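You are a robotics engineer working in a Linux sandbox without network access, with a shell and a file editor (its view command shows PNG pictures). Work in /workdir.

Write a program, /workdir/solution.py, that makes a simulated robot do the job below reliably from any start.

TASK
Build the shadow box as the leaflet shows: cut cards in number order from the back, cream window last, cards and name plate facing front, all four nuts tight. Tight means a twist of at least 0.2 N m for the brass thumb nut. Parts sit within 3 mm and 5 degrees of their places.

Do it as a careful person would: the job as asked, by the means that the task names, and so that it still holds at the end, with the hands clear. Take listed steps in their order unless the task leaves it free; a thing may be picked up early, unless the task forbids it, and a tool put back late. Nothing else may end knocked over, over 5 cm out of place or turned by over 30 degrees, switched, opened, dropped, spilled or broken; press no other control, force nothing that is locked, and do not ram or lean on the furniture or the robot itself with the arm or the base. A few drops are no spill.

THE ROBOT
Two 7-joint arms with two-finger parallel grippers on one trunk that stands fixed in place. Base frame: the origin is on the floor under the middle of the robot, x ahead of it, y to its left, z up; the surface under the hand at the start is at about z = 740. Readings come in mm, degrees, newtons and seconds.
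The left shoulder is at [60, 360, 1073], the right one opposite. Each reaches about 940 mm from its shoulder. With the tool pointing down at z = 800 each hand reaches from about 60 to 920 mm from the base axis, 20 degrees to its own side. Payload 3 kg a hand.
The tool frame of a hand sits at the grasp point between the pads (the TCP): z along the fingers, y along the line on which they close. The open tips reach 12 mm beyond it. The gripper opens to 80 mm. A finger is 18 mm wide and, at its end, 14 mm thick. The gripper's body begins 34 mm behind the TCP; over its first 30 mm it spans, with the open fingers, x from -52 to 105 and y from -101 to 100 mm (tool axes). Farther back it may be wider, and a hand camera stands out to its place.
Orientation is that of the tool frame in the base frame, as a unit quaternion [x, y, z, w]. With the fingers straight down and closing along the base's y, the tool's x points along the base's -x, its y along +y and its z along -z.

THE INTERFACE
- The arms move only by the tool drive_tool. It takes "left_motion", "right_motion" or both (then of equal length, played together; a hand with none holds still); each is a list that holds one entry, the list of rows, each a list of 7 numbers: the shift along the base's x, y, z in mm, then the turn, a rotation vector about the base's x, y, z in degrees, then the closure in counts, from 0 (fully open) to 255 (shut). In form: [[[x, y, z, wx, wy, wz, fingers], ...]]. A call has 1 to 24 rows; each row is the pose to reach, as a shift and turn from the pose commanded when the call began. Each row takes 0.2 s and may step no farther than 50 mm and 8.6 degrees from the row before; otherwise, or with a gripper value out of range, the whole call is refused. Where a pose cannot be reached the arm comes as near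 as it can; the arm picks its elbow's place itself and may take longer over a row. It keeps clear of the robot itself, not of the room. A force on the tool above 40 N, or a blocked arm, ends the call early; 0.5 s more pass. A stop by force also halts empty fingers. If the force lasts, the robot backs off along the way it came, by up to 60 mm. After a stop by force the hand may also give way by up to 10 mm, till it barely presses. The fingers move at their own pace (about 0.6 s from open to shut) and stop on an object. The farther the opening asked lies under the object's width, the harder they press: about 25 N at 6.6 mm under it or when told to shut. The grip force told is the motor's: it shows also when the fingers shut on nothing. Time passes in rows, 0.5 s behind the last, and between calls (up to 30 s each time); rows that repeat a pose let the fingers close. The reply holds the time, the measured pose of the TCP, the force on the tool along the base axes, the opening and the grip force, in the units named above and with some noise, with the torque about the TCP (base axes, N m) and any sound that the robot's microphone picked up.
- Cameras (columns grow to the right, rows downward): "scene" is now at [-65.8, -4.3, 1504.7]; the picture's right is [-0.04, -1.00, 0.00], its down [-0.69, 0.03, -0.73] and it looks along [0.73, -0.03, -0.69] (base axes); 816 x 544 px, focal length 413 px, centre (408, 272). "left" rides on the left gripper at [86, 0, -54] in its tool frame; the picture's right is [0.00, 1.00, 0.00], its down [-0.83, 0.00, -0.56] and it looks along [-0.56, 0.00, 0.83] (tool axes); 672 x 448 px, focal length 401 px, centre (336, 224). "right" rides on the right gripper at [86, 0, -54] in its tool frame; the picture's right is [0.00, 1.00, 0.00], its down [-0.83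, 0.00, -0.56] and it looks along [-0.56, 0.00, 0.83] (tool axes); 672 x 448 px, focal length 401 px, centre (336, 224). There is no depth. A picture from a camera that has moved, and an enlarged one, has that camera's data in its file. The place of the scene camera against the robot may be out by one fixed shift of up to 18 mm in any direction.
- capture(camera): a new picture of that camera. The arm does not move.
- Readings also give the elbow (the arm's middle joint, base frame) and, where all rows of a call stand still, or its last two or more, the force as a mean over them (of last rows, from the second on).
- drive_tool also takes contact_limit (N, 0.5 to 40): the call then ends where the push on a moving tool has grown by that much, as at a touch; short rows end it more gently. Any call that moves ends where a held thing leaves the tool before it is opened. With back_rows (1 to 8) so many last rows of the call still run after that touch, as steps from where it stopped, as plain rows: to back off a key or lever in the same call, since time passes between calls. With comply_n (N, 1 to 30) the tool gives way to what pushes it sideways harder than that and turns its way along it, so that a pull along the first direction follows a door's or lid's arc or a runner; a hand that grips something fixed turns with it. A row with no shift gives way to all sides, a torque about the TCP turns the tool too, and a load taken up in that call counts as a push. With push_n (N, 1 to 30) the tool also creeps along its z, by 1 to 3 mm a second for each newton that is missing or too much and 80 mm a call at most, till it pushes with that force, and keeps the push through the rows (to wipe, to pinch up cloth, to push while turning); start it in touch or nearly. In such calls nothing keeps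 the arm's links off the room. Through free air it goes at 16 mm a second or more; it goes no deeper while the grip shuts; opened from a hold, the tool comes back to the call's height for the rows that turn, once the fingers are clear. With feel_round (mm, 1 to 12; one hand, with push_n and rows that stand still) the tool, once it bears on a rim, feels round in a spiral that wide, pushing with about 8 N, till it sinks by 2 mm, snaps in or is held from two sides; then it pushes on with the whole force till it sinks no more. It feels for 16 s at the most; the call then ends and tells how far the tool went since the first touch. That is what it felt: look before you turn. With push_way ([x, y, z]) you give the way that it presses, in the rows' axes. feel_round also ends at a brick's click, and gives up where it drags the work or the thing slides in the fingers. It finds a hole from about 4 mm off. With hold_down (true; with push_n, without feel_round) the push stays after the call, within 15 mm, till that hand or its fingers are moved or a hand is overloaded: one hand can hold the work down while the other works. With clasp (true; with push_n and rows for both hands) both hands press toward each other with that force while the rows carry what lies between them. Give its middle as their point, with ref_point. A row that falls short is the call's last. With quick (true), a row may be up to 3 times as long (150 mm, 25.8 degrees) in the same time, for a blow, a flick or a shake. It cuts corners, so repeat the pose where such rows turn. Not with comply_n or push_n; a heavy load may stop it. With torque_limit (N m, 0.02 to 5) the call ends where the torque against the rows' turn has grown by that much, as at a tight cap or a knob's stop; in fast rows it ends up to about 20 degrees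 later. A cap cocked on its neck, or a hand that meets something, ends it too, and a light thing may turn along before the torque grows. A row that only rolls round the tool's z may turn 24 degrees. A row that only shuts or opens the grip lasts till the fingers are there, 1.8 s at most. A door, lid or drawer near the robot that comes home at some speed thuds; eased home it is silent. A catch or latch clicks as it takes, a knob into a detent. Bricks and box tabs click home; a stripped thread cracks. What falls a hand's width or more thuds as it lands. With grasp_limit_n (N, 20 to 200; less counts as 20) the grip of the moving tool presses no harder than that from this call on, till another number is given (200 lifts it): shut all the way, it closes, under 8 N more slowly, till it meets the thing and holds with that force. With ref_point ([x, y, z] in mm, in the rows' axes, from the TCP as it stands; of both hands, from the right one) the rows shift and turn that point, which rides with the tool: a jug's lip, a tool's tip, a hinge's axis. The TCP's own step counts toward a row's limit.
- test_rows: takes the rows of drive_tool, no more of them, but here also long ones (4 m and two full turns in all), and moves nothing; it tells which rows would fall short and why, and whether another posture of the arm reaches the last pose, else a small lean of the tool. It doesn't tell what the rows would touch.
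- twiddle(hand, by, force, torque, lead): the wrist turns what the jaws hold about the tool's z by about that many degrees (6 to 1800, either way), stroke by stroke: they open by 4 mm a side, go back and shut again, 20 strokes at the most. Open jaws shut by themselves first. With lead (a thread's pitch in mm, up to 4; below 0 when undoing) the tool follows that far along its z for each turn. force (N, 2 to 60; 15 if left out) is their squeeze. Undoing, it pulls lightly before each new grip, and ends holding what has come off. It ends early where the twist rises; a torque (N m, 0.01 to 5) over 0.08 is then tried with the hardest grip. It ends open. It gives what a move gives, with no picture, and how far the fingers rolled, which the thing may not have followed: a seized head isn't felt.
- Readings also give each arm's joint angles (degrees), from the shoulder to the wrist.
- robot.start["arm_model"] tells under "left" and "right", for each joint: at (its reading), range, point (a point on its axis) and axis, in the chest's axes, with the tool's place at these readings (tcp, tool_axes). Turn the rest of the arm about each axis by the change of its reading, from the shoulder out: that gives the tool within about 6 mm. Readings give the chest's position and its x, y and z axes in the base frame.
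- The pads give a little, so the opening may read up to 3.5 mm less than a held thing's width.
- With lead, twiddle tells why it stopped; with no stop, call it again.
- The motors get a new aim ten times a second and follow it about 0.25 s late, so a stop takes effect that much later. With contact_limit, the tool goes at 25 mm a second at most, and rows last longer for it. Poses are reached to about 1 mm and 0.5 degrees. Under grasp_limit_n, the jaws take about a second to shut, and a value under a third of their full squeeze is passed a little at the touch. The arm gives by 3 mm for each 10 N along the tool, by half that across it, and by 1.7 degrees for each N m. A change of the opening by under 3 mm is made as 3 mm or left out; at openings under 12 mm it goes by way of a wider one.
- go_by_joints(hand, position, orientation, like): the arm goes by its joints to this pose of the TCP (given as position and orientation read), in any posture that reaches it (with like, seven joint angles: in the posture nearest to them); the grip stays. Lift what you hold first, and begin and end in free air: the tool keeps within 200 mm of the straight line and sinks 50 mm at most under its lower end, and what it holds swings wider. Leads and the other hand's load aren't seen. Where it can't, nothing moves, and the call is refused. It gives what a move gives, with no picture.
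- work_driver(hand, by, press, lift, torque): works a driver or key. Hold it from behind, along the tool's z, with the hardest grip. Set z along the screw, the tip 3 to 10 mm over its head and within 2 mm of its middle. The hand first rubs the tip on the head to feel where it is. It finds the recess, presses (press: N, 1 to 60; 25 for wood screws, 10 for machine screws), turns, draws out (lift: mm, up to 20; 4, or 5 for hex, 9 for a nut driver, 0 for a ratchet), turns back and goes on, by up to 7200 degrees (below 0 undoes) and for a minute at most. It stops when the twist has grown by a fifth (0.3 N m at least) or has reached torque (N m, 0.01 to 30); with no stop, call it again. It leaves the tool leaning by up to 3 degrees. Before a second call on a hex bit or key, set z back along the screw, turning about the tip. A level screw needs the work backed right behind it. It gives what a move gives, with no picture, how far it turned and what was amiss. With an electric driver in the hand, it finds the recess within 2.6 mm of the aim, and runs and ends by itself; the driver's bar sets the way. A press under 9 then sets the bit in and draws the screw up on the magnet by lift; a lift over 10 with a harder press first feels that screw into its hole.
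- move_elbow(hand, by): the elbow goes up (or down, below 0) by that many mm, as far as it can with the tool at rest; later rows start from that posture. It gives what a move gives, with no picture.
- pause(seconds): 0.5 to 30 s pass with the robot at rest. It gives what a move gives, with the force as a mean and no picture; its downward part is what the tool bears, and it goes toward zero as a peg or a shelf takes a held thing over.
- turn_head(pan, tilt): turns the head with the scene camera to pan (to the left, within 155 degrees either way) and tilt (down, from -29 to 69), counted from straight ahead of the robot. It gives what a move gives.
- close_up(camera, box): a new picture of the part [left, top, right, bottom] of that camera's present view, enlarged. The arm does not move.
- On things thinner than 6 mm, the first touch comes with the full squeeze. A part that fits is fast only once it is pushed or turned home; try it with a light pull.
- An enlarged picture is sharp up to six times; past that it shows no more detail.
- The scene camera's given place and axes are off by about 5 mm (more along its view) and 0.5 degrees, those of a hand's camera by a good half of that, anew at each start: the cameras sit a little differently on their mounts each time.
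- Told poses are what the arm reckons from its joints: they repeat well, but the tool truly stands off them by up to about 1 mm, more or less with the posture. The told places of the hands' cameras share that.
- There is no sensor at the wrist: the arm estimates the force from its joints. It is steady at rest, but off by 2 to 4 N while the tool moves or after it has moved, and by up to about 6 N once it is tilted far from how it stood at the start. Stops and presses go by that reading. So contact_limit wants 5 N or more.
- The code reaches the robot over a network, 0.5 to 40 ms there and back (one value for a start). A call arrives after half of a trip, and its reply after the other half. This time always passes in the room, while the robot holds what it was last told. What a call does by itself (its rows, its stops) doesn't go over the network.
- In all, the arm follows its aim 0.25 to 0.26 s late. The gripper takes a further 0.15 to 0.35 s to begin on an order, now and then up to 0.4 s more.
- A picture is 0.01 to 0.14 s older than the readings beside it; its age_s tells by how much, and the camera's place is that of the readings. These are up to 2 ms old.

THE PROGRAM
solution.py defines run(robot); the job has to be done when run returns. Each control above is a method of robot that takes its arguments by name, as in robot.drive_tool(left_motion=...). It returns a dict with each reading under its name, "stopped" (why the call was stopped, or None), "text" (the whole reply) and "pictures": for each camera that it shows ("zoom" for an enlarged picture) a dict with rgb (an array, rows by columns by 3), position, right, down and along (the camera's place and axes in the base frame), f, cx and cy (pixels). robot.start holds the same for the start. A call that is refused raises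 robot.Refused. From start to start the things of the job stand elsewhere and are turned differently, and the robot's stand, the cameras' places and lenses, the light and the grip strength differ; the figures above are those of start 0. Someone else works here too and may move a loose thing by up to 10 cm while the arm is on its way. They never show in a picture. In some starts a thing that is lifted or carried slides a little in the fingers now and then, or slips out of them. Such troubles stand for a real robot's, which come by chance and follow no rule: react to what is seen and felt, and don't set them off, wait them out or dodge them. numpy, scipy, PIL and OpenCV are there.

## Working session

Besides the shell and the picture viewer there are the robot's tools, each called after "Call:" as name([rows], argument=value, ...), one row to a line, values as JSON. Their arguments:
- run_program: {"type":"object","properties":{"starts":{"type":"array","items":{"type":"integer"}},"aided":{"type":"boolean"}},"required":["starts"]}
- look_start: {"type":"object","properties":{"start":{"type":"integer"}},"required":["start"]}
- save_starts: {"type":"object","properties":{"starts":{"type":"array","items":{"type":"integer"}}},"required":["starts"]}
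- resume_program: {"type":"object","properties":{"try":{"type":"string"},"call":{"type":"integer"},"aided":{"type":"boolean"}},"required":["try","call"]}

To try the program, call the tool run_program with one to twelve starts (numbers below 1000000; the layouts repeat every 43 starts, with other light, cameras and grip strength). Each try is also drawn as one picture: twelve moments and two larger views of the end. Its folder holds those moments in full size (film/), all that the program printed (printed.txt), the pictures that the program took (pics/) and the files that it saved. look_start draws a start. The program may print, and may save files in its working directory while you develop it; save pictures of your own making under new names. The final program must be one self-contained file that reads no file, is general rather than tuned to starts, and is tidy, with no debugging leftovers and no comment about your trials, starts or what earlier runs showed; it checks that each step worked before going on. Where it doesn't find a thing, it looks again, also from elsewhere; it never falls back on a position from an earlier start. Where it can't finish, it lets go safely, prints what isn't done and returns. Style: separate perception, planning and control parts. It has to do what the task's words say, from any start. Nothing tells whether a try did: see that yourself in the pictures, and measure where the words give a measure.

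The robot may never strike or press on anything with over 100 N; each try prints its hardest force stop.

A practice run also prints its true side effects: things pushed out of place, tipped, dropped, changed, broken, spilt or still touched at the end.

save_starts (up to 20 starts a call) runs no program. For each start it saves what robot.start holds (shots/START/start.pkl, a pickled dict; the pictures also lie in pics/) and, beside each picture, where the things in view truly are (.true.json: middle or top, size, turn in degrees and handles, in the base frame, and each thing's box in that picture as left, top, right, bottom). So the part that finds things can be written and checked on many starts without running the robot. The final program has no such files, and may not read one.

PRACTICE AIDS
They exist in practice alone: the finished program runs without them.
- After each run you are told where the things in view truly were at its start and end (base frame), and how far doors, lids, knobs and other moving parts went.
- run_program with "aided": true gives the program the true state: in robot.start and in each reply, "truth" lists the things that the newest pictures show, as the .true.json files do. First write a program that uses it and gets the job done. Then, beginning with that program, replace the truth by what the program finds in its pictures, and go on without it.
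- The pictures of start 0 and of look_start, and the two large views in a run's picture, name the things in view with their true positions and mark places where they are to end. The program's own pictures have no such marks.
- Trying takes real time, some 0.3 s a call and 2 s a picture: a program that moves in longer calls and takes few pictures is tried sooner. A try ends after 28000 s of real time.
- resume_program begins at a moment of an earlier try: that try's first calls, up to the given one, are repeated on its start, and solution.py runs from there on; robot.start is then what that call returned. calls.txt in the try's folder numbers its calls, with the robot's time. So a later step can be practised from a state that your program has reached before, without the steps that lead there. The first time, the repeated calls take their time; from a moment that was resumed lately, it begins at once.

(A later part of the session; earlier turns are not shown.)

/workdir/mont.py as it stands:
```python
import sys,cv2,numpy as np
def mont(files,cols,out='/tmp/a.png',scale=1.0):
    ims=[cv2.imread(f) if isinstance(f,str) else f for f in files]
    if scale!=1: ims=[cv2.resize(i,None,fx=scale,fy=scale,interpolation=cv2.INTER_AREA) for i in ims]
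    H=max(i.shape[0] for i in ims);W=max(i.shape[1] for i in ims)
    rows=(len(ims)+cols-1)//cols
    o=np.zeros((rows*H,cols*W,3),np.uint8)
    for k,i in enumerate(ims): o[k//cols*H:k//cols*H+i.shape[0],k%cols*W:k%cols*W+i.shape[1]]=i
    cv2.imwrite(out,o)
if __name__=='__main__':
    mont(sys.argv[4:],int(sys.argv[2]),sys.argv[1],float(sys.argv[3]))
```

Call:
run_program(starts=[3,16,27,35], aided=true)

```text
start 3: the program ran to its end; ended at 945 s after 513 calls; force stops 0; side effects: none; picture: runs/056_start3/film.png
truly, at the start (base frame, mm): shadow box base middle [760.0, -83.0, 814.0], turned -89.0 degrees; grooved side middle [765.0, 72.0, 808.0], turned 90.0 degrees; grooved side middle [765.0, -469.0, 814.0], turned -90.0 degrees; blue cut card middle [837.0, 187.0, 807.0], turned -90.0 degrees; yellow cut card middle [672.0, 187.0, 807.0], turned -90.0 degrees; purple cut card middle [767.0, 187.0, 807.0], turned -90.0 degrees; teal cut card middle [885.0, 187.0, 807.0], turned -90.0 degrees; beige cut card middle [720.0, 187.0, 807.0], turned -90.0 degrees; brown cut card middle [814.0, 187.0, 807.0], turned -90.0 degrees; red cut card middle [649.0, 187.0, 807.0], turned -90.0 degrees; white cut card middle [743.0, 187.0, 807.0], turned -90.0 degrees; pink cut card middle [861.0, 187.0, 807.0], turned -90.0 degrees; green cut card middle [696.0, 187.0, 808.0], turned -90.0 degrees; cream window card middle [790.0, 187.0, 808.0], turned -90.0 degrees; clear top plate middle [813.0, -338.0, 784.0], turned -90.0 degrees; brass name plate middle [660.0, -338.0, 769.0], turned -90.0 degrees
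truly, at the end (base frame, mm): shadow box base middle [479.0, -89.0, 814.0], turned -90.0 degrees; grooved side middle [487.0, -5.0, 818.0], turned 90.0 degrees; grooved side middle [488.0, -173.0, 818.0], turned -90.0 degrees; blue cut card middle [542.0, -90.0, 817.0], turned -90.0 degrees; yellow cut card middle [531.0, -90.0, 817.0], turned -90.0 degrees; purple cut card middle [520.0, -89.0, 817.0], turned -90.0 degrees; teal cut card middle [883.0, 189.0, 754.0], turned -93.0 degrees; beige cut card middle [640.0, 199.0, 819.0], turned -92.0 degrees; brown cut card middle [487.0, -89.0, 817.0], turned -90.0 degrees; red cut card middle [525.0, 205.0, 755.0], turned -91.0 degrees; white cut card middle [677.0, 184.0, 807.0], turned -92.0 degrees; pink cut card middle [795.0, 180.0, 807.0], turned -92.0 degrees; green cut card middle [627.0, 187.0, 807.0], turned -92.0 degrees; cream window card middle [725.0, 183.0, 807.0], turned -92.0 degrees; clear top plate middle [813.0, -338.0, 784.0], turned -90.0 degrees; brass name plate middle [660.0, -338.0, 769.0], turned -90.0 degrees
ard 7 rack [577.84 205.49 769.8    0.73 -47.34  -1.68] support 0.47 best 0.00 -> 0.00
[499 t=904] _adopt red card 7 rack [577.46 205.12 773.53   0.79 -46.65  -1.95] support 0.42 best 0.00 -> 0.00
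[499 t=904] _adopt red card 7 rack [576.41 204.81 781.21   0.37 -44.17  -2.17] support 0.41 best 0.00 -> 0.00
[499 t=904] _adopt red card 7 rack [581.76 204.25 765.51  -0.24 -47.4   -2.24] support 0.41 best 0.00 -> 0.00
[501 t=919] POSTURE drive_tool left [63.0, 20.4, -12.2, 102.1, 4.9, 58.2, 118.5] [159.9, 202.9, 1341.1] [455.2, -145.5, 1000.2]
[509 t=934] measure ['0500_scene', '0502_left', '0504_left', '0506_left', '0508_left'] sway [-0.08  0.11 -0.23] [ 0.1  -0.08 -0.16]
       base 0.97 [ 0.07 -0.12  0.    0.    0.   -0.  ]
       rack 0.88 [ 0.08 -0.13  0.    0.    0.   -0.02]
       tray 0.97 [-0.01  0.02  0.    0.    0.   -0.  ]
       beige card 5 0.87 [ 0.52  0.37  0.27  0.01 -0.05 -0.18]
       white card 8 0.93 [ 0.34  0.16 -0.25 -0.02  0.1  -0.03]
       pink card 9 0.95 [ 0.18  0.02 -0.03 -0.02  0.24 -0.03]
       green card 10 0.89 [-0.15 -0.19  0.13  0.03  0.04  0.11]
       cream window 0.94 [-0.03  0.17 -0.27  0.02  0.56 -0.  ]
[509 t=934] RESULT    509 red truth ([525.0, 205.0, 755.0], -91.0, 105) found None
[509 t=934] MARK fail8
[509 t=934] SETBACK the red card 7 is nowhere that the fingers could take it from
blue card 1 drop None ok
   138 yellow truth ([656.0, 220.0, 819.0], -90.0, 17) found (array([656., 220., 819.]), 0, 17, 'rack')
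yellow card 2 drop 156 ok
   188 purple truth ([781.0, 195.0, 820.0], -90.0, 15) found (array([781., 194., 823.]), 0, 18, 'rack')
purple card 3 drop 76 ok
   259 teal truth ([883.0, 189.0, 754.0], -93.0, 104) found None
   284 teal truth ([883.0, 189.0, 754.0], -93.0, 104) found None
   309 teal truth ([883.0, 189.0, 754.0], -93.0, 104) found None
teal card 4 drop 72 FAILED the teal card 4 is nowhere that the fingers could take it from
   342 beige truth ([640.0, 199.0, 819.0], -92.0, 17) found (array([640., 199., 818.]), -2, 18, 'rack')
beige card 5 drop 95 FAILED another card leaned against the beige card 5
   401 brown truth ([735.0, 220.0, 819.0], -92.0, 18) found (array([735., 220., 818.]), -2, 18, 'rack')
brown card 6 drop 132 ok
   461 red truth ([525.0, 205.0, 755.0], -91.0, 105) found None
   485 red truth ([525.0, 205.0, 755.0], -91.0, 105) found None
   509 red truth ([525.0, 205.0, 755.0], -91.0, 105) found None
red card 7 drop 105 FAILED the red card 7 is nowhere that the fingers could take it from

start 16: the program ran to its end; ended at 823 s after 488 calls; force stops 0; side effects: none; picture: runs/056_start16/film.png
truly, at the start (base frame, mm): shadow box base middle [669.0, -84.0, 814.0], turned -81.0 degrees; grooved side middle [665.0, 72.0, 808.0], turned 90.0 degrees; grooved side middle [665.0, -469.0, 814.0], turned -90.0 degrees; blue cut card middle [737.0, 187.0, 807.0], turned -90.0 degrees; yellow cut card middle [572.0, 187.0, 807.0], turned -90.0 degrees; purple cut card middle [667.0, 187.0, 807.0], turned -90.0 degrees; teal cut card middle [785.0, 187.0, 807.0], turned -90.0 degrees; beige cut card middle [620.0, 187.0, 807.0], turned -90.0 degrees; brown cut card middle [714.0, 187.0, 807.0], turned -90.0 degrees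; red cut card middle [549.0, 187.0, 807.0], turned -90.0 degrees; white cut card middle [643.0, 187.0, 807.0], turned -90.0 degrees; pink cut card middle [761.0, 187.0, 807.0], turned -90.0 degrees; green cut card middle [596.0, 187.0, 808.0], turned -90.0 degrees; cream window card middle [690.0, 187.0, 808.0], turned -90.0 degrees; clear top plate middle [713.0, -338.0, 784.0], turned -90.0 degrees; brass name plate middle [560.0, -338.0, 769.0], turned -90.0 degrees
truly, at the end (base frame, mm): shadow box base middle [482.0, -90.0, 814.0], turned -90.0 degrees; grooved side middle [490.0, -6.0, 818.0], turned 90.0 degrees; grooved side middle [490.0, -174.0, 818.0], turned -90.0 degrees; blue cut card middle [545.0, -90.0, 817.0], turned -90.0 degrees; yellow cut card middle [534.0, -90.0, 817.0], turned -90.0 degrees; purple cut card middle [523.0, -90.0, 817.0], turned -90.0 degrees; teal cut card middle [711.0, 168.0, 821.0], turned -92.0 degrees; beige cut card middle [500.0, -90.0, 817.0], turned -90.0 degrees; brown cut card middle [709.0, 187.0, 807.0], turned -90.0 degrees; red cut card middle [487.0, 224.0, 755.0], turned -89.0 degrees; white cut card middle [644.0, 187.0, 807.0], turned -90.0 degrees; pink cut card middle [762.0, 187.0, 807.0], turned -90.0 degrees; green cut card middle [594.0, 187.0, 807.0], turned -90.0 degrees; cream window card middle [691.0, 187.0, 807.0], turned -90.0 degrees; clear top plate middle [713.0, -338.0, 784.0], turned -90.0 degrees; brass name plate middle [560.0, -338.0, 769.0], turned -90.0 degrees
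3 -40.13   1.02] support 0.41 best 0.00 -> 0.00
[474 t=781] _adopt red card 7 rack [541.54 230.87 773.51  -0.3  -40.26  -0.24] support 0.31 best 0.00 -> 0.00
[474 t=781] _adopt red card 7 rack [539.32 232.51 778.17  -0.53 -42.04   0.1 ] support 0.36 best 0.00 -> 0.00
[474 t=781] _adopt red card 7 rack [546.26 230.83 767.37   0.22 -41.14   0.8 ] support 0.37 best 0.00 -> 0.00
[476 t=797] POSTURE drive_tool left [61.6, 20.7, -11.0, 101.6, 4.6, 58.0, 118.7] [162.9, 203.2, 1339.9] [458.8, -147.1, 1000.7]
[484 t=812] measure ['0475_scene', '0477_left', '0479_left', '0481_left', '0483_left'] sway [ 0.05  0.01 -0.46] [-0.33 -0.14  0.52]
       base 0.95 [ 0.14 -0.3   0.    0.    0.    0.04]
       rack 0.87 [ 0.01 -0.25  0.    0.    0.   -0.01]
       tray 0.97 [-0.01 -0.01  0.    0.    0.    0.01]
       teal card 4 0.43 [ 0.02 -0.26 -0.01 -0.   -0.   -0.01]
       brown card 6 1.0 [-0.16 -0.06  0.24 -0.02  0.6   0.06]
       white card 8 0.96 [-0.51  0.13 -0.17 -0.02  0.62 -0.22]
       pink card 9 0.0 [ 0.01 -0.27  0.    0.   -0.   -0.01]
       green card 10 0.91 [ 0.11 -0.09  0.1   0.02  0.09 -0.  ]
       cream window 0.95 [ 0.8  -0.12 -0.33  0.03 -1.49  0.05]
[484 t=812] RESULT    484 red truth ([487.0, 224.0, 755.0], -89.0, 105) found None
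[484 t=812] MARK fail8
[484 t=812] SETBACK the red card 7 is nowhere that the fingers could take it from
   115 blue truth ([733.0, 187.0, 807.0], -90.0, 3) found (array([733., 187., 807.]), 0, 3, 'rack')
blue card 1 drop 20 ok
   174 yellow truth ([587.0, 216.0, 820.0], -90.0, 15) found (array([587., 216., 820.]), 0, 15, 'rack')
yellow card 2 drop 160 ok
   223 purple truth ([650.0, 203.0, 819.0], -89.0, 16) found (array([649., 203., 820.]), 1, 17, 'rack')
   251 purple truth ([523.0, -90.0, 817.0], -90.0, 0) found (array([523., -90., 817.]), 0, 0, 'base')
purple card 3 drop 98 ok
   281 teal truth ([718.0, 168.0, 819.0], -94.0, 19) found (array([718., 168., 818.]), -4, 20, 'rack')
teal card 4 drop 189 FAILED the teal card 4 is not in its place
   337 beige truth ([635.0, 215.0, 820.0], -91.0, 15) found (array([635., 215., 820.]), -1, 15, 'rack')
beige card 5 drop 70 ok
brown card 6 drop 168 FAILED another card leaned against the brown card 6
   436 red truth ([487.0, 224.0, 755.0], -89.0, 105) found None
   460 red truth ([487.0, 224.0, 755.0], -89.0, 105) found None
   484 red truth ([487.0, 224.0, 755.0], -89.0, 105) found None
red card 7 drop 142 FAILED the red card 7 is nowhere that the fingers could take it from

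start 27: the program ran to its end; ended at 1273 s after 707 calls; force stops 0; side effects: none; picture: runs/056_start27/film.png
truly, at the start (base frame, mm): shadow box base middle [627.0, -109.0, 814.0], turned 0.0 degrees; grooved side middle [665.0, 72.0, 808.0], turned 90.0 degrees; grooved side middle [665.0, -469.0, 814.0], turned -90.0 degrees; blue cut card middle [737.0, 187.0, 807.0], turned -90.0 degrees; yellow cut card middle [572.0, 187.0, 807.0], turned -90.0 degrees; purple cut card middle [667.0, 187.0, 807.0], turned -90.0 degrees; teal cut card middle [785.0, 187.0, 807.0], turned -90.0 degrees; beige cut card middle [620.0, 187.0, 807.0], turned -90.0 degrees; brown cut card middle [714.0, 187.0, 807.0], turned -90.0 degrees; red cut card middle [549.0, 187.0, 807.0], turned -90.0 degrees; white cut card middle [643.0, 187.0, 807.0], turned -90.0 degrees; pink cut card middle [761.0, 187.0, 807.0], turned -90.0 degrees; green cut card middle [596.0, 187.0, 808.0], turned -90.0 degrees; cream window card middle [690.0, 187.0, 808.0], turned -90.0 degrees; clear top plate middle [713.0, -338.0, 784.0], turned -90.0 degrees; brass name plate middle [560.0, -338.0, 769.0], turned -90.0 degrees
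truly, at the end (base frame, mm): shadow box base middle [480.0, -90.0, 814.0], turned -90.0 degrees; grooved side middle [489.0, -6.0, 818.0], turned 90.0 degrees; grooved side middle [489.0, -175.0, 818.0], turned -90.0 degrees; blue cut card middle [544.0, -91.0, 817.0], turned -90.0 degrees; yellow cut card middle [533.0, -92.0, 817.0], turned -90.0 degrees; purple cut card middle [522.0, -90.0, 817.0], turned -90.0 degrees; teal cut card middle [511.0, -90.0, 817.0], turned -90.0 degrees; beige cut card middle [500.0, -91.0, 817.0], turned -90.0 degrees; brown cut card middle [489.0, -91.0, 817.0], turned -90.0 degrees; red cut card middle [468.0, 156.0, 741.0], turned -89.0 degrees; white cut card middle [700.0, 196.0, 769.0], turned -91.0 degrees; pink cut card middle [456.0, -91.0, 817.0], turned -90.0 degrees; green cut card middle [445.0, -90.0, 817.0], turned -90.0 degrees; cream window card middle [752.0, 184.0, 767.0], turned -89.0 degrees; clear top plate middle [713.0, -338.0, 784.0], turned -90.0 degrees; brass name plate middle [560.0, -338.0, 769.0], turned -90.0 degrees
74] support 0.42 best 0.00 -> 0.00
[693 t=1233] _adopt cream window rack [739.53 195.62 779.11   1.21 -19.52  -0.5 ] support 0.39 best 0.00 -> 0.00
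[693 t=1233] _adopt cream window rack [744.02 195.72 767.36   1.15 -15.4   -0.42] support 0.42 best 0.00 -> 0.00
[695 t=1248] POSTURE drive_tool left [80.7, 17.8, -27.7, 108.1, 9.7, 56.6, 118.6] [125.0, 202.0, 1350.9] [413.4, -146.7, 999.8]
[703 t=1262] measure ['0694_scene', '0696_left', '0698_left', '0700_left', '0702_left'] sway [ 0.13 -0.04 -0.22] [ 0.17 -0.12  0.17]
       base 0.96 [ 0.07 -0.36  0.    0.    0.    0.01]
       rack 0.96 [-0.27 -0.24  0.    0.    0.    0.03]
       tray 0.97 [ 0.22 -0.61  0.    0.    0.   -0.06]
       white card 8 0.83 [-0.28 -0.32 -0.12 -0.   -0.53  0.02]
[703 t=1262] RESULT    703 cream truth ([752.0, 184.0, 767.0], -89.0, 90) found None
[703 t=1262] MARK fail12
[703 t=1262] SETBACK the cream window is nowhere that the fingers could take it from
blue card 1 drop None ok
   143 yellow truth ([570.0, 203.0, 815.0], -90.0, 6) found (array([571., 203., 815.]), 0, 6, 'rack')
yellow card 2 drop 129 ok
   192 purple truth ([680.0, 193.0, 819.0], -90.0, 16) found (array([680., 193., 819.]), 0, 16, 'rack')
purple card 3 drop 31 ok
   242 teal truth ([769.0, 196.0, 819.0], -90.0, 16) found (array([769., 196., 818.]), 0, 17, 'rack')
teal card 4 drop 32 ok
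   291 beige truth ([604.0, 204.0, 819.0], -90.0, 16) found (array([604., 204., 820.]), 0, 16, 'rack')
beige card 5 drop 106 ok
   341 brown truth ([699.0, 207.0, 818.0], -90.0, 15) found (array([699., 207., 818.]), 0, 15, 'rack')
brown card 6 drop 99 ok
   413 red truth ([468.0, 156.0, 741.0], -89.0, 90) found None
   448 red truth ([468.0, 156.0, 741.0], -89.0, 90) found None
   483 red truth ([468.0, 156.0, 741.0], -89.0, 90) found None
red card 7 drop 167 FAILED the red card 7 is nowhere that the fingers could take it from
   515 white truth ([670.0, 197.0, 816.0], -91.0, 27) found (array([669., 197., 815.]), 0, 26, 'rack')
white card 8 drop 26 FAILED another card leaned against the white card 8
pink card 9 drop None ok
   595 green truth ([593.0, 217.0, 816.0], -90.0, 7) found (array([594., 217., 816.]), 0, 7, 'rack')
green card 10 drop 135 ok
   655 cream truth ([752.0, 184.0, 767.0], -89.0, 90) found None
   679 cream truth ([752.0, 184.0, 767.0], -89.0, 90) found None
   703 cream truth ([752.0, 184.0, 767.0], -89.0, 90) found None
cream window drop 35 FAILED the cream window is nowhere that the fingers could take it from

start 35: the program ran to its end; ended at 758 s after 495 calls; force stops 0; side effects: none; picture: runs/056_start35/film.png
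truly, at the start (base frame, mm): shadow box base middle [647.0, -138.0, 814.0], turned -79.0 degrees; grooved side middle [665.0, 22.0, 808.0], turned 90.0 degrees; grooved side middle [665.0, -519.0, 814.0], turned -90.0 degrees; blue cut card middle [737.0, 137.0, 807.0], turned -90.0 degrees; yellow cut card middle [572.0, 137.0, 807.0], turned -90.0 degrees; purple cut card middle [667.0, 137.0, 807.0], turned -90.0 degrees; teal cut card middle [785.0, 137.0, 807.0], turned -90.0 degrees; beige cut card middle [620.0, 137.0, 807.0], turned -90.0 degrees; brown cut card middle [714.0, 137.0, 807.0], turned -90.0 degrees; red cut card middle [549.0, 137.0, 807.0], turned -90.0 degrees; white cut card middle [643.0, 137.0, 807.0], turned -90.0 degrees; pink cut card middle [761.0, 137.0, 807.0], turned -90.0 degrees; green cut card middle [596.0, 137.0, 808.0], turned -90.0 degrees; cream window card middle [690.0, 137.0, 808.0], turned -90.0 degrees; clear top plate middle [713.0, -388.0, 784.0], turned -90.0 degrees; brass name plate middle [560.0, -388.0, 769.0], turned -90.0 degrees
truly, at the end (base frame, mm): shadow box base middle [481.0, -140.0, 814.0], turned -90.0 degrees; grooved side middle [489.0, -57.0, 818.0], turned 90.0 degrees; grooved side middle [489.0, -225.0, 818.0], turned -90.0 degrees; blue cut card middle [544.0, -140.0, 817.0], turned -90.0 degrees; yellow cut card middle [533.0, -142.0, 817.0], turned -90.0 degrees; purple cut card middle [522.0, -141.0, 817.0], turned -90.0 degrees; teal cut card middle [511.0, -140.0, 817.0], turned -90.0 degrees; beige cut card middle [500.0, -141.0, 817.0], turned -90.0 degrees; brown cut card middle [489.0, -141.0, 817.0], turned -90.0 degrees; red cut card middle [477.0, -140.0, 817.0], turned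 -90.0 degrees; white cut card middle [467.0, -141.0, 817.0], turned -90.0 degrees; pink cut card middle [703.0, 172.0, 767.0], turned -90.0 degrees; green cut card middle [445.0, -141.0, 817.0], turned -90.0 degrees; cream window card middle [434.0, -141.0, 817.0], turned -90.0 degrees; clear top plate middle [713.0, -388.0, 784.0], turned -90.0 degrees; brass name plate middle [560.0, -388.0, 769.0], turned -90.0 degrees
 window
[477 t=734] track rack () ['0476_scene', '0477_left'] 0.86 [666.05 137.     0.04] moved [-1.78 -0.32 -0.04] 0.5s
[477 t=734] measure ['0476_scene', '0477_left'] sway [-0.19 -0.24  0.35] [0.13 0.03 0.26]
       cream window 0.97 [-0.17  0.08  0.3  -0.11  0.84  0.07]
       rack 0.88 [0.25 0.24 0.   0.   0.   0.03]
       pink card 9 0.85 [ 0.48 -0.36  0.24  0.04 -0.23 -0.31]
[479 t=738] feel limit 8 left -0.1 force [ 0.5 -2.4  1.9] at [683.2 137.5 864.5]
[482 t=740] grip [(1.2, 27.2)]
[487 t=747] track base () ['0486_scene', '0487_left'] 0.93 [ 489.45 -139.92   -0.03] moved [ 0.07 -0.24 -0.04] 0.3s
[487 t=747] measure ['0486_scene', '0487_left'] sway [-0.24  0.18  0.22] [0.22 0.03 0.31]
       cream window 0.96 [-0.29 -0.03 -0.11 -0.01  0.5   0.01]
       base 0.9 [-0.2   0.12  0.    0.    0.   -0.  ]
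       left side 0.99 [-0.19  0.15  0.01 -0.    0.06  0.03]
       right side 0.96 [ 0.16 -0.2   0.24  0.05 -0.02  0.01]
[489 t=751] feel limit 7 left 0.1 force [-0.8  0.2  0.1] at [ 434.3 -140.9  971.7]
[490 t=755] feel limit 10.0 left -0.0 force [-0.4 -2.6  3. ] at [ 433.6 -140.8  874.6]
[495 t=758] track base () ['0494_scene', '0495_left'] 0.87 [ 487.84 -139.79   -0.02] moved [-1.41  0.01  0.01] 0.6s
[495 t=758] measure ['0494_scene', '0495_left'] sway [-0.13 -0.08 -0.32] [-0.73 -0.49  0.11]
       cream window 0.98 [ 0.43 -0.61  0.33  0.09  0.5   0.03]
       base 0.89 [0.7  0.15 0.   0.   0.   0.  ]
       left side 0.98 [ 0.77  0.1  -0.14  0.02 -0.03 -0.03]
       right side 0.97 [-0.73  0.28 -0.45 -0.04 -0.    0.35]
[495 t=758] MARK install12
blue card 1 drop None ok
   137 yellow truth ([586.0, 164.0, 819.0], -90.0, 17) found (array([587., 164., 819.]), 0, 17, 'rack')
yellow card 2 drop 129 ok
purple card 3 drop None ok
   208 teal truth ([768.0, 168.0, 819.0], -90.0, 17) found (array([768., 168., 819.]), 0, 17, 'rack')
   238 teal truth ([758.0, 167.0, 821.0], -90.0, 3) found (array([758., 168., 821.]), 0, 3, 'rack')
teal card 4 drop 114 ok
beige card 5 drop None ok
   309 brown truth ([697.0, 169.0, 818.0], -90.0, 16) found (array([697., 169., 817.]), 0, 16, 'rack')
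brown card 6 drop 158 ok
red card 7 drop None ok
   380 white truth ([641.0, 140.0, 814.0], -90.0, 6) found (array([641., 140., 818.]), 0, 6, 'rack')
white card 8 drop 48 ok
   430 pink truth ([723.0, 176.0, 807.0], -91.0, 43) found (array([723., 177., 807.]), -1, 44, 'rack')
pink card 9 drop 154 FAILED the left hand fell short
green card 10 drop None ok
cream window drop None ok
```

```bash
cd /workdir; awk '/===== install6/,/MARK fail6/' runs/056_start3/printed.txt | grep -v POSTURE | cut -c1-170 | tail -42; echo; awk '/===== install5/,/MARK fail5/' runs/056_start16/printed.txt | grep -v POSTURE | cut -c1-170 | tail -48
```

```text
[324 t=594] SETBACK the held thing left the tool (practice)
[330 t=597] MARK lost6_330
[342 t=620] measure ['0332_scene', '0334_left', '0336_left', '0338_left', '0340_left'] sway [ 0.19 -0.24  0.85] [ 0.15  0.12 -0.03]
       base 0.96 [ 0.75  0.02  0.    0.    0.   -0.04]
       rack 0.94 [-0.14  0.03  0.    0.    0.   -0.  ]
       tray 0.8 [ 1.35 -0.17  0.    0.    0.    0.24]
       brown card 6 0.95 [-0.18  0.14  0.32 -0.02  0.54  0.09]
       red card 7 0.86 [-0.56 -0.02 -0.57 -0.01  0.75 -0.01]
       white card 8 0.97 [ 0.4   0.22  0.15 -0.02 -0.11 -0.06]
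       pink card 9 0.95 [-0.76 -0.23 -0.05 -0.    0.19  0.04]
       green card 10 0.67 [ 0.64  0.49 -0.61 -0.04 -0.54  0.14]
       cream window 0.98 [ 0.34 -0.03  0.67 -0.01  0.46  0.09]
[342 t=620] _adopt beige card 5 rack [657.18 198.23 765.35  -0.26 -17.58  -2.43] support 0.89 best 0.00 -> 0.89
[342 t=620] _adopt beige card 5 rack [654.16 198.09 768.71  -0.48 -15.86  -2.59] support 0.71 best 0.89 -> 0.89
[342 t=620] _adopt beige card 5 rack [655.62 198.6  773.24  -0.17 -17.99  -2.44] support 0.72 best 0.89 -> 0.89
[342 t=620] _adopt beige card 5 rack [657.57 198.18 761.59  -0.44 -16.45  -2.47] support 0.82 best 0.89 -> 0.89
[342 t=620] RESULT    342 beige truth ([640.0, 199.0, 819.0], -92.0, 17) found (array([640., 199., 818.]), -2, 18, 'rack')
[345 t=634] track rack () ['0344_scene', '0345_left'] 0.94 [702.76 183.41  -2.55] moved [-0.33 -0.42  0.02] 0.1s
[345 t=634] measure ['0344_scene', '0345_left'] sway [-0.    0.24 -0.28] [-0.19 -0.08 -0.08]
       beige card 5 0.91 [-0.4  -0.02 -0.38  0.   -0.01  0.04]
       rack 0.94 [-0.25  0.02  0.    0.    0.   -0.01]
       green card 10 0.96 [-0.2  -0.47  1.    0.05 -3.14 -0.14]
[347 t=637] feel limit 5 left 0.0 force [ 0.5 -0.3 -0.3] at [608.6 173.2 884.7]
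Trying again: another card leaned against the beige card 5.
[348 t=638] SETBACK another card leaned against the beige card 5
[354 t=642] track rack () ['0353_scene', '0354_left'] 0.97 [702.7  183.61  -2.54] moved [0.19 0.17 0.02] 0.1s
[354 t=642] measure ['0353_scene', '0354_left'] sway [-0.07  0.22 -0.07] [ 0.12 -0.08  0.04]
       beige card 5 0.9 [-0.22  0.07  0.26 -0.03  0.25  0.08]
       rack 0.95 [ 0.01  0.1   0.    0.    0.   -0.04]
       green card 10 0.95 [-0.2   0.05 -0.05 -0.01  0.13 -0.02]
[356 t=645] STOPPED drive_tool stopped in row 2 (left hand): the force on the tool changed by as much as was asked; the commanded pose now li [610.7, 173.8, 884.5] [379.7
[357 t=646] STOPPED drive_tool stopped in row 1 (left hand): the force on the tool changed by as much as was asked; the commanded pose now li [611.0, 173.8, 884.3] [379.7
[357 t=646] feel limit 5 left 2.6 force [ 0.3 -1.4  0.5] at [611.  173.8 884.3]
Trying again: another card leaned against the beige card 5.
[358 t=648] SETBACK another card leaned against the beige card 5
[364 t=652] track rack () ['0363_scene', '0364_left'] 0.95 [702.72 183.39  -2.56] moved [ 0.02 -0.31  0.02] 0.1s
[364 t=652] measure ['0363_scene', '0364_left'] sway [ 0.08  0.21 -0.42] [-0.08 -0.17 -0.04]
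       beige card 5 0.92 [-0.01  0.3  -0.18  0.01 -0.29  0.02]
       rack 0.96 [-0.26 -0.07  0.    0.    0.   -0.01]
       green card 10 0.94 [-0.04 -0.    0.06  0.   -0.12 -0.01]
[366 t=654] feel limit 5 left -0.2 force [-1.1 -1.7  2.1] at [609.2 173.8 884.5]
[367 t=656] MARK fail6

[256 t=430] feel limit 8 left -0.1 force [ 0.3 -0.8  1.7] at [789.2 212.7 864.2]
[256 t=430] will drop teal card 4 after 189
[259 t=432] grip [(1.0, 42.0)]
[263 t=438] STOPPED drive_tool the held thing left the tool (practice) [701.3, 158.3, 1023.7] [379.3, -500.4, 1000.1]
Trying again: the held thing left the tool (practice).
[263 t=438] SETBACK the held thing left the tool (practice)
[269 t=441] MARK lost5_269
[281 t=466] measure ['0271_scene', '0273_left', '0275_left', '0277_left', '0279_left'] sway [0.05 0.05 0.42] [-0.    0.06  0.89]
       base 0.95 [-0.03  0.08  0.    0.    0.    0.01]
       rack 0.92 [-0.05 -0.1   0.    0.    0.   -0.04]
       tray 0.93 [0.47 1.39 0.   0.   0.   0.14]
       beige card 5 0.97 [-0.1  -0.26  0.03 -0.04 -0.23 -0.07]
       brown card 6 0.75 [-0.2  -0.19  0.31 -0.03  0.76 -0.16]
       red card 7 0.98 [ 0.01 -0.13 -0.06  0.02 -0.05 -0.02]
       white card 8 0.95 [ 0.76 -0.36  0.13 -0.02 -0.83 -0.08]
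       pink card 9 0.98 [-0.21 -0.11 -0.03 -0.   -0.17 -0.01]
       green card 10 0.98 [-0.19 -0.13 -0.1  -0.    0.13 -0.05]
       cream window 0.99 [-0.2  -0.2   0.5  -0.02  0.79  0.05]
[281 t=466] _adopt teal card 4 rack [736.4  166.47 766.18  -0.54 -19.5   -3.93] support 0.94 best 0.00 -> 0.94
[281 t=466] _adopt teal card 4 rack [735.83 166.55 768.7   -0.48 -20.15  -3.92] support 0.76 best 0.94 -> 0.94
[281 t=466] _adopt teal card 4 rack [734.46 166.72 774.81   0.01 -22.84  -3.7 ] support 0.60 best 0.94 -> 0.94
[281 t=466] _adopt teal card 4 rack [737.38 166.35 763.67  -0.59 -19.85  -3.92] support 0.85 best 0.94 -> 0.94
[281 t=466] RESULT    281 teal truth ([718.0, 168.0, 819.0], -94.0, 19) found (array([718., 168., 818.]), -4, 20, 'rack')
[284 t=482] track rack () ['0283_scene', '0284_left'] 0.93 [666.69 186.61  -0.09] moved [ 0.1  -0.19 -0.02] 0.1s
[284 t=482] measure ['0283_scene', '0284_left'] sway [-0.12  0.56  0.15] [0.03 0.09 0.65]
       teal card 4 0.97 [ 0.04  0.09  0.22 -0.02  0.07 -0.03]
       rack 0.93 [-0.35  0.04  0.    0.    0.   -0.02]
       brown card 6 0.97 [-0.17  0.04 -0.04  0.01 -0.08  0.05]
       cream window 1.0 [ 0.4   0.14 -0.12  0.03 -0.44  0.06]
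[286 t=484] feel limit 5 left 0.3 force [ 0.1 -1.8  1.2] at [706.1 194.6 882.2]
Trying again: another card leaned against the teal card 4.
[287 t=486] SETBACK another card leaned against the teal card 4
[293 t=489] track rack () ['0292_scene', '0293_left'] 0.93 [666.69 186.75  -0.08] moved [0.35 0.1  0.03] 0.2s
[293 t=489] measure ['0292_scene', '0293_left'] sway [-0.17  0.58  0.21] [0.14 0.05 0.75]
       teal card 4 0.96 [-0.49  0.01  0.13  0.01  0.22  0.07]
       rack 0.94 [-0.24 -0.    0.    0.    0.   -0.02]
       brown card 6 0.98 [-0.3  -0.03  0.01 -0.    0.04 -0.01]
       cream window 0.99 [-0.26 -0.01 -0.01 -0.    0.   -0.02]
[295 t=492] feel limit 8 left 0.0 force [ 1.4 -1.1  1.6] at [702.4 194.8 876.3]
Trying again: the left hand fell short.
[296 t=493] SETBACK the left hand fell short
[304 t=500] track rack () ['0303_scene', '0304_left'] 0.93 [666.58 186.54  -0.09] moved [ 0.12 -0.2   0.01] 0.1s
[304 t=500] measure ['0303_scene', '0304_left'] sway [-0.05  0.66  0.02] [0.04 0.1  0.47]
       teal card 4 0.4 [-0.33 -0.09  0.11 -0.01 -0.   -0.04]
       rack 0.92 [-0.34 -0.01  0.    0.    0.   -0.04]
       brown card 6 0.93 [-0.46 -0.04 -0.05 -0.03 -0.02 -0.12]
       cream window 0.98 [-0.31  0.04 -0.15  0.01 -0.04 -0.02]
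[304 t=500] MARK fail5
```

```bash
cd /workdir; awk '/===== install9/,/MARK fail9/' runs/056_start27/printed.txt | grep -v POSTURE | cut -c1-190 | tail -32; echo; awk '/===== install10/,/MARK fail10/' runs/056_start35/printed.txt | grep -v POSTURE | cut -c1-190 | tail -32; echo;  awk '/===== install5/,/MARK install5/' runs/056_start35/printed.txt | grep -v "POSTURE\|^   " | cut -c1-190 | tail -32; awk '/===== install4/,/MARK install4/' runs/056_start16/printed.txt | grep -v "POSTURE\|_adopt" | cut -c1-190 | sed -n 25,60p
```

```text
       pink card 9 0.94 [ 0.15  0.09 -0.07  0.   -0.39  0.07]
       green card 10 0.99 [-0.38 -0.08  0.24 -0.04  0.06  0.02]
       cream window 0.89 [-0.33 -0.13  0.54  0.04  6.58  0.1 ]
[515 t=928] _adopt white card 8 rack [644.46 197.21 765.63   0.26  26.24  -0.52] support 0.91 best 0.00 -> 0.91
[515 t=928] _adopt white card 8 rack [643.98 196.97 770.29   0.09  28.6   -0.36] support 0.70 best 0.91 -> 0.91
[515 t=928] _adopt white card 8 rack [648.61 196.99 774.94   0.05  27.15  -0.45] support 0.71 best 0.91 -> 0.91
[515 t=928] _adopt white card 8 rack [643.82 197.14 765.17   0.13  26.96  -0.52] support 0.84 best 0.91 -> 0.91
[515 t=928] RESULT    515 white truth ([670.0, 197.0, 816.0], -91.0, 27) found (array([669., 197., 815.]), 0, 26, 'rack')
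[518 t=942] track rack () ['0517_scene', '0518_left'] 0.96 [667.71 186.79   0.25] moved [0.21 0.01 0.  ] 0.1s
[518 t=942] measure ['0517_scene', '0518_left'] sway [ 0.1  -0.01  0.06] [0.11 0.03 0.11]
       white card 8 0.91 [ 0.02 -0.07 -0.04  0.02  0.07  0.05]
       rack 0.96 [-0.12 -0.21  0.    0.    0.    0.  ]
       cream window 0.95 [ 0.23  0.18 -0.49 -0.06  0.14  0.03]
[520 t=946] feel limit 5 left 0.7 force [ 1.8 -0.4  1.9] at [683.1 144.6 876.6]
Trying again: another card leaned against the white card 8.
[521 t=947] SETBACK another card leaned against the white card 8
[527 t=951] track rack () ['0526_scene', '0527_left'] 0.95 [667.58 186.77   0.27] moved [-0.01  0.19  0.01] 0.1s
[527 t=951] measure ['0526_scene', '0527_left'] sway [-0.   -0.07  0.67] [ 1.   -0.39  0.44]
       white card 8 0.9 [-0.92 -0.06  0.08 -0.19  1.21  0.32]
       rack 0.96 [ 1.01 -0.27  0.    0.    0.   -0.07]
       cream window 1.0 [-0.28 -0.76  0.2   0.01  0.39 -0.13]
[529 t=954] STOPPED drive_tool stopped in row 2 (left hand): the force on the tool changed by as much as was asked; the commanded pose now li [682.9, 145.7, 877.1] [379.6, -500.0, 1000.4]
[530 t=955] feel limit 5 left 1.6 force [2.  1.8 4.1] at [683.2 144.6 877. ]
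Trying again: another card leaned against the white card 8.
[531 t=956] SETBACK another card leaned against the white card 8
[537 t=960] track rack () ['0536_scene', '0537_left'] 0.94 [667.5  186.95   0.24] moved [-1.09  0.45  0.05] 0.1s
[537 t=960] measure ['0536_scene', '0537_left'] sway [-0.16 -0.28  0.32] [2.   0.03 0.1 ]
       white card 8 0.95 [ 1.07 -1.38  0.1   0.2   0.13 -0.1 ]
       rack 0.98 [ 1.98 -0.04  0.    0.    0.   -0.02]
       cream window 0.9 [ 1.18  0.75 -0.1   0.01  0.72 -0.05]
[539 t=964] feel limit 5 left 0.5 force [ 1.2  0.4 -0.4] at [684.6 143.3 875.2]
[540 t=965] MARK fail9

[418 t=644] MARK lost10_418
[430 t=667] measure ['0420_scene', '0422_left', '0424_left', '0426_left', '0428_left'] sway [ 0.13  0.25 -0.67] [ 0.23  0.02 -0.08]
       base 0.91 [-0.46  0.39  0.    0.    0.    0.04]
       rack 0.92 [ 0.39  0.39  0.    0.    0.   -0.03]
       tray 0.87 [-0.16  0.6   0.    0.    0.    0.34]
       green card 10 0.9 [ 0.35  0.27 -0.39  0.   -0.32 -0.16]
       cream window 0.76 [ 0.78  0.26  0.35  0.01 -1.02 -0.11]
[430 t=667] _adopt pink card 9 rack [760.95 176.95 766.81   0.61 -43.55  -0.95] support 0.91 best 0.00 -> 0.91
[430 t=667] _adopt pink card 9 rack [758.11 176.87 770.87   0.48 -44.08  -0.95] support 0.56 best 0.91 -> 0.91
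[430 t=667] _adopt pink card 9 rack [753.62 177.1  774.65   0.91 -43.82  -0.85] support 0.72 best 0.91 -> 0.91
[430 t=667] _adopt pink card 9 rack [761.05 176.92 766.11   0.52 -42.68  -0.95] support 0.89 best 0.91 -> 0.91
[430 t=667] RESULT    430 pink truth ([723.0, 176.0, 807.0], -91.0, 43) found (array([723., 177., 807.]), -1, 44, 'rack')
[433 t=681] track rack () ['0432_scene', '0433_left'] 0.86 [665.95 137.66   0.07] moved [-0.39  0.    0.01] 0.2s
[433 t=681] measure ['0432_scene', '0433_left'] sway [ 0.17  0.34 -0.53] [-0.41 -0.05 -0.  ]
       pink card 9 0.97 [-0.23  0.17 -0.15 -0.04  0.27  0.11]
       rack 0.91 [-0.   -0.15  0.    0.    0.    0.01]
       cream window 0.99 [-0.5  -0.2  -0.01  0.02  0.28 -0.09]
Trying again: the left hand fell short.
[434 t=683] SETBACK the left hand fell short
[440 t=688] track rack () ['0439_scene', '0440_left'] 0.91 [666.82 137.72   0.08] moved [0.88 0.21 0.  ] 0.2s
[440 t=688] measure ['0439_scene', '0440_left'] sway [ 0.03  0.23 -0.28] [ 0.08 -0.03  0.04]
       pink card 9 0.95 [-0.11 -0.21  0.06  0.01 -0.    0.01]
       rack 0.9 [-0.1  -0.22  0.    0.    0.   -0.01]
       cream window 0.99 [-0.01 -0.19 -0.02  0.   -0.07 -0.01]
Trying again: the left hand fell short.
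[441 t=690] SETBACK the left hand fell short
[447 t=694] track rack () ['0446_scene', '0447_left'] 0.86 [665.96 137.72   0.06] moved [-0.77  0.22 -0.01] 0.2s
[447 t=694] measure ['0446_scene', '0447_left'] sway [ 0.11  0.29 -0.55] [-0.46 -0.06  0.09]
       pink card 9 0.97 [-0.01 -0.18 -0.01  0.    0.06  0.01]
       rack 0.93 [-0.01 -0.19  0.    0.    0.    0.  ]
       cream window 1.0 [-0.1  -0.22  0.02  0.    0.1   0.  ]
[448 t=696] MARK fail10

[208 t=321] _adopt teal card 4 rack [784.18 168.2  765.96   0.28 -17.18   0.07] support 0.91 best 0.00 -> 0.92
[208 t=321] _adopt teal card 4 rack [783.53 168.27 770.07   0.39 -17.95   0.13] support 0.69 best 0.92 -> 0.92
[208 t=321] _adopt teal card 4 rack [783.04 168.68 774.59   1.37 -19.57   0.01] support 0.56 best 0.92 -> 0.92
[208 t=321] _adopt teal card 4 rack [785.04 168.17 763.61   0.32 -17.68   0.13] support 0.71 best 0.92 -> 0.92
[208 t=321] RESULT    208 teal truth ([768.0, 168.0, 819.0], -90.0, 17) found (array([768., 168., 819.]), 0, 17, 'rack')
[211 t=337] track rack () ['0210_scene', '0211_left'] 0.87 [666.96 137.51  -0.02] moved [0.49 0.14 0.03] 0.2s
[211 t=337] measure ['0210_scene', '0211_left'] sway [-0.11  0.25  0.03] [ 0.18 -0.19  0.63]
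[213 t=340] feel limit 8 left 0.6 force [-0.1 -1.7  1.2] at [753.4 193.6 874.7]
Trying again: the left hand fell short.
[214 t=341] SETBACK the left hand fell short
[222 t=347] track rack () ['0221_scene', '0222_left'] 0.82 [666.7  137.42  -0.03] moved [-0.23 -0.03  0.02] 0.3s
[222 t=347] measure ['0221_scene', '0222_left'] sway [-0.16  0.26  0.13] [0.56 0.08 0.46]
Trying again: the teal card 4 is not in its place.
[222 t=347] SETBACK the teal card 4 is not in its place
[226 t=349] MARK lost5_226
[238 t=372] measure ['0228_scene', '0230_left', '0232_left', '0234_left', '0236_left'] sway [-0.16  0.24  0.35] [-0.19 -0.39  0.95]
[238 t=372] _adopt teal card 4 rack [761.22 167.81 765.61   0.06  -3.16   0.01] support 0.89 best 0.00 -> 0.90
[238 t=372] _adopt teal card 4 rack [762.88 168.12 768.34   0.54  -5.48  -0.11] support 0.53 best 0.90 -> 0.90
[238 t=372] _adopt teal card 4 rack [760.74 167.73 773.95  -0.01  -3.27  -0.08] support 0.60 best 0.90 -> 0.90
[238 t=372] _adopt teal card 4 rack [761.68 167.83 762.26   0.12  -3.57  -0.02] support 0.70 best 0.90 -> 0.90
[238 t=372] RESULT    238 teal truth ([758.0, 167.0, 821.0], -90.0, 3) found (array([758., 168., 821.]), 0, 3, 'rack')
[241 t=387] track rack () ['0240_scene', '0241_left'] 0.81 [666.52 137.45  -0.06] moved [-0.52  0.11 -0.02] 0.2s
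[241 t=387] measure ['0240_scene', '0241_left'] sway [-0.11 -0.03 -0.36] [-0.44  0.01  0.39]
[243 t=390] feel limit 8 left 0.1 force [-0.4  0.   0.9] at [754.6 193.5 878.2]
[246 t=393] grip [(1.5, 27.3)]
[251 t=400] track base () ['0250_scene', '0251_left'] 0.95 [ 489.33 -139.79   -0.03] moved [-0.16 -0.3  -0.08] 0.2s
[251 t=400] measure ['0250_scene', '0251_left'] sway [ 0.12 -0.03  0.37] [-0.1  -0.39  0.16]
[253 t=404] feel limit 7 left 0.4 force [-0.9 -1.3 -0.6] at [ 510.6 -113.8  972.2]
[254 t=408] feel limit 10.0 left -0.1 force [-0.3 -0.4  0.3] at [ 510.7 -114.   874.7]
[259 t=412] track base () ['0258_scene', '0259_left'] 0.94 [ 489.09 -139.56   -0.04] moved [-0.17  0.07  0.  ] 0.2s
[259 t=412] measure ['0258_scene', '0259_left'] sway [ 0.01  0.15 -0.02] [ 0.01 -0.37  0.25]
[259 t=412] MARK install5
       green card 10 0.95 [ 0.06  0.21  0.14 -0.02 -2.02 -0.02]
       cream window 0.96 [-0.07  0.31  0.16  0.02 -0.21  0.05]
[223 t=357] RESULT    223 purple truth ([650.0, 203.0, 819.0], -89.0, 16) found (array([649., 203., 820.]), 1, 17, 'rack')
[226 t=372] track rack () ['0225_scene', '0226_left'] 0.98 [667.17 187.02  -0.02] moved [0.33 0.17 0.03] 0.1s
[226 t=372] measure ['0225_scene', '0226_left'] sway [ 0.24  0.34 -0.33] [-0.12 -0.12  0.15]
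       purple card 3 0.97 [-0.38 -0.1  -0.2  -0.09  0.22  0.04]
       rack 0.99 [-0.43  0.08  0.    0.    0.   -0.01]
       beige card 5 0.97 [ 0.38  0.02  0.27  0.02 -0.57 -0.05]
       white card 8 0.95 [-0.16  0.04  0.21  0.   -0.2  -0.12]
[228 t=375] feel limit 8 left -0.2 force [-0.3 -0.7 -0.7] at [634.7 150.5 877.5]
[231 t=378] grip [(2.2, 42.0)]
Trying again: the purple card 3 has left the fingers.
[234 t=385] SETBACK the purple card 3 has left the fingers
[236 t=386] drive_tool ['heard: thud']
[240 t=388] MARK lost4_240
[251 t=412] measure ['0242_scene', '0244_left', '0246_left', '0248_left', '0250_left'] sway [-0.    0.27 -0.72] [0.09 0.1  0.36]
       base 0.94 [ 0.03 -0.09  0.    0.    0.   -0.02]
       rack 0.98 [ 0.03 -0.32  0.    0.    0.   -0.03]
       tray 0.97 [-0.09 -0.54  0.    0.    0.    0.14]
       teal card 4 0.88 [ 0.42 -0.49  0.1  -0.03 -0.84 -0.  ]
       beige card 5 0.97 [-0.35 -0.08 -0.2  -0.01 -1.49 -0.03]
       brown card 6 1.0 [ 0.11 -0.3  -0.05  0.01 -0.58  0.14]
       red card 7 0.98 [ 0.07 -0.05 -0.05 -0.02  0.26 -0.02]
       white card 8 0.87 [-0.66  0.02 -0.16 -0.03  0.82  0.01]
       pink card 9 0.92 [-0.27 -0.09  0.08 -0.04  0.58 -0.06]
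       green card 10 0.84 [ 0.09 -0.12 -0.17 -0.02  0.12 -0.03]
       cream window 0.97 [-0.15 -0.28 -0.59  0.01 -0.32 -0.04]
[251 t=412] RESULT    251 purple truth ([523.0, -90.0, 817.0], -90.0, 0) found (array([523., -90., 817.]), 0, 0, 'base')
[251 t=412] MARK install4
```

```bash
cd /workdir; python3 mont.py /tmp/m1.png 3 0.8 runs/056_start3/o/0344_scene_m.jpg runs/056_start3/o/0345_left_m.jpg runs/056_start16/o/0292_scene_m.jpg runs/056_start16/o/0293_left_m.jpg  runs/056_start16/o/0303_scene_m.jpg runs/056_start16/o/0304_left_m.jpg
```

```text
(no output)
```

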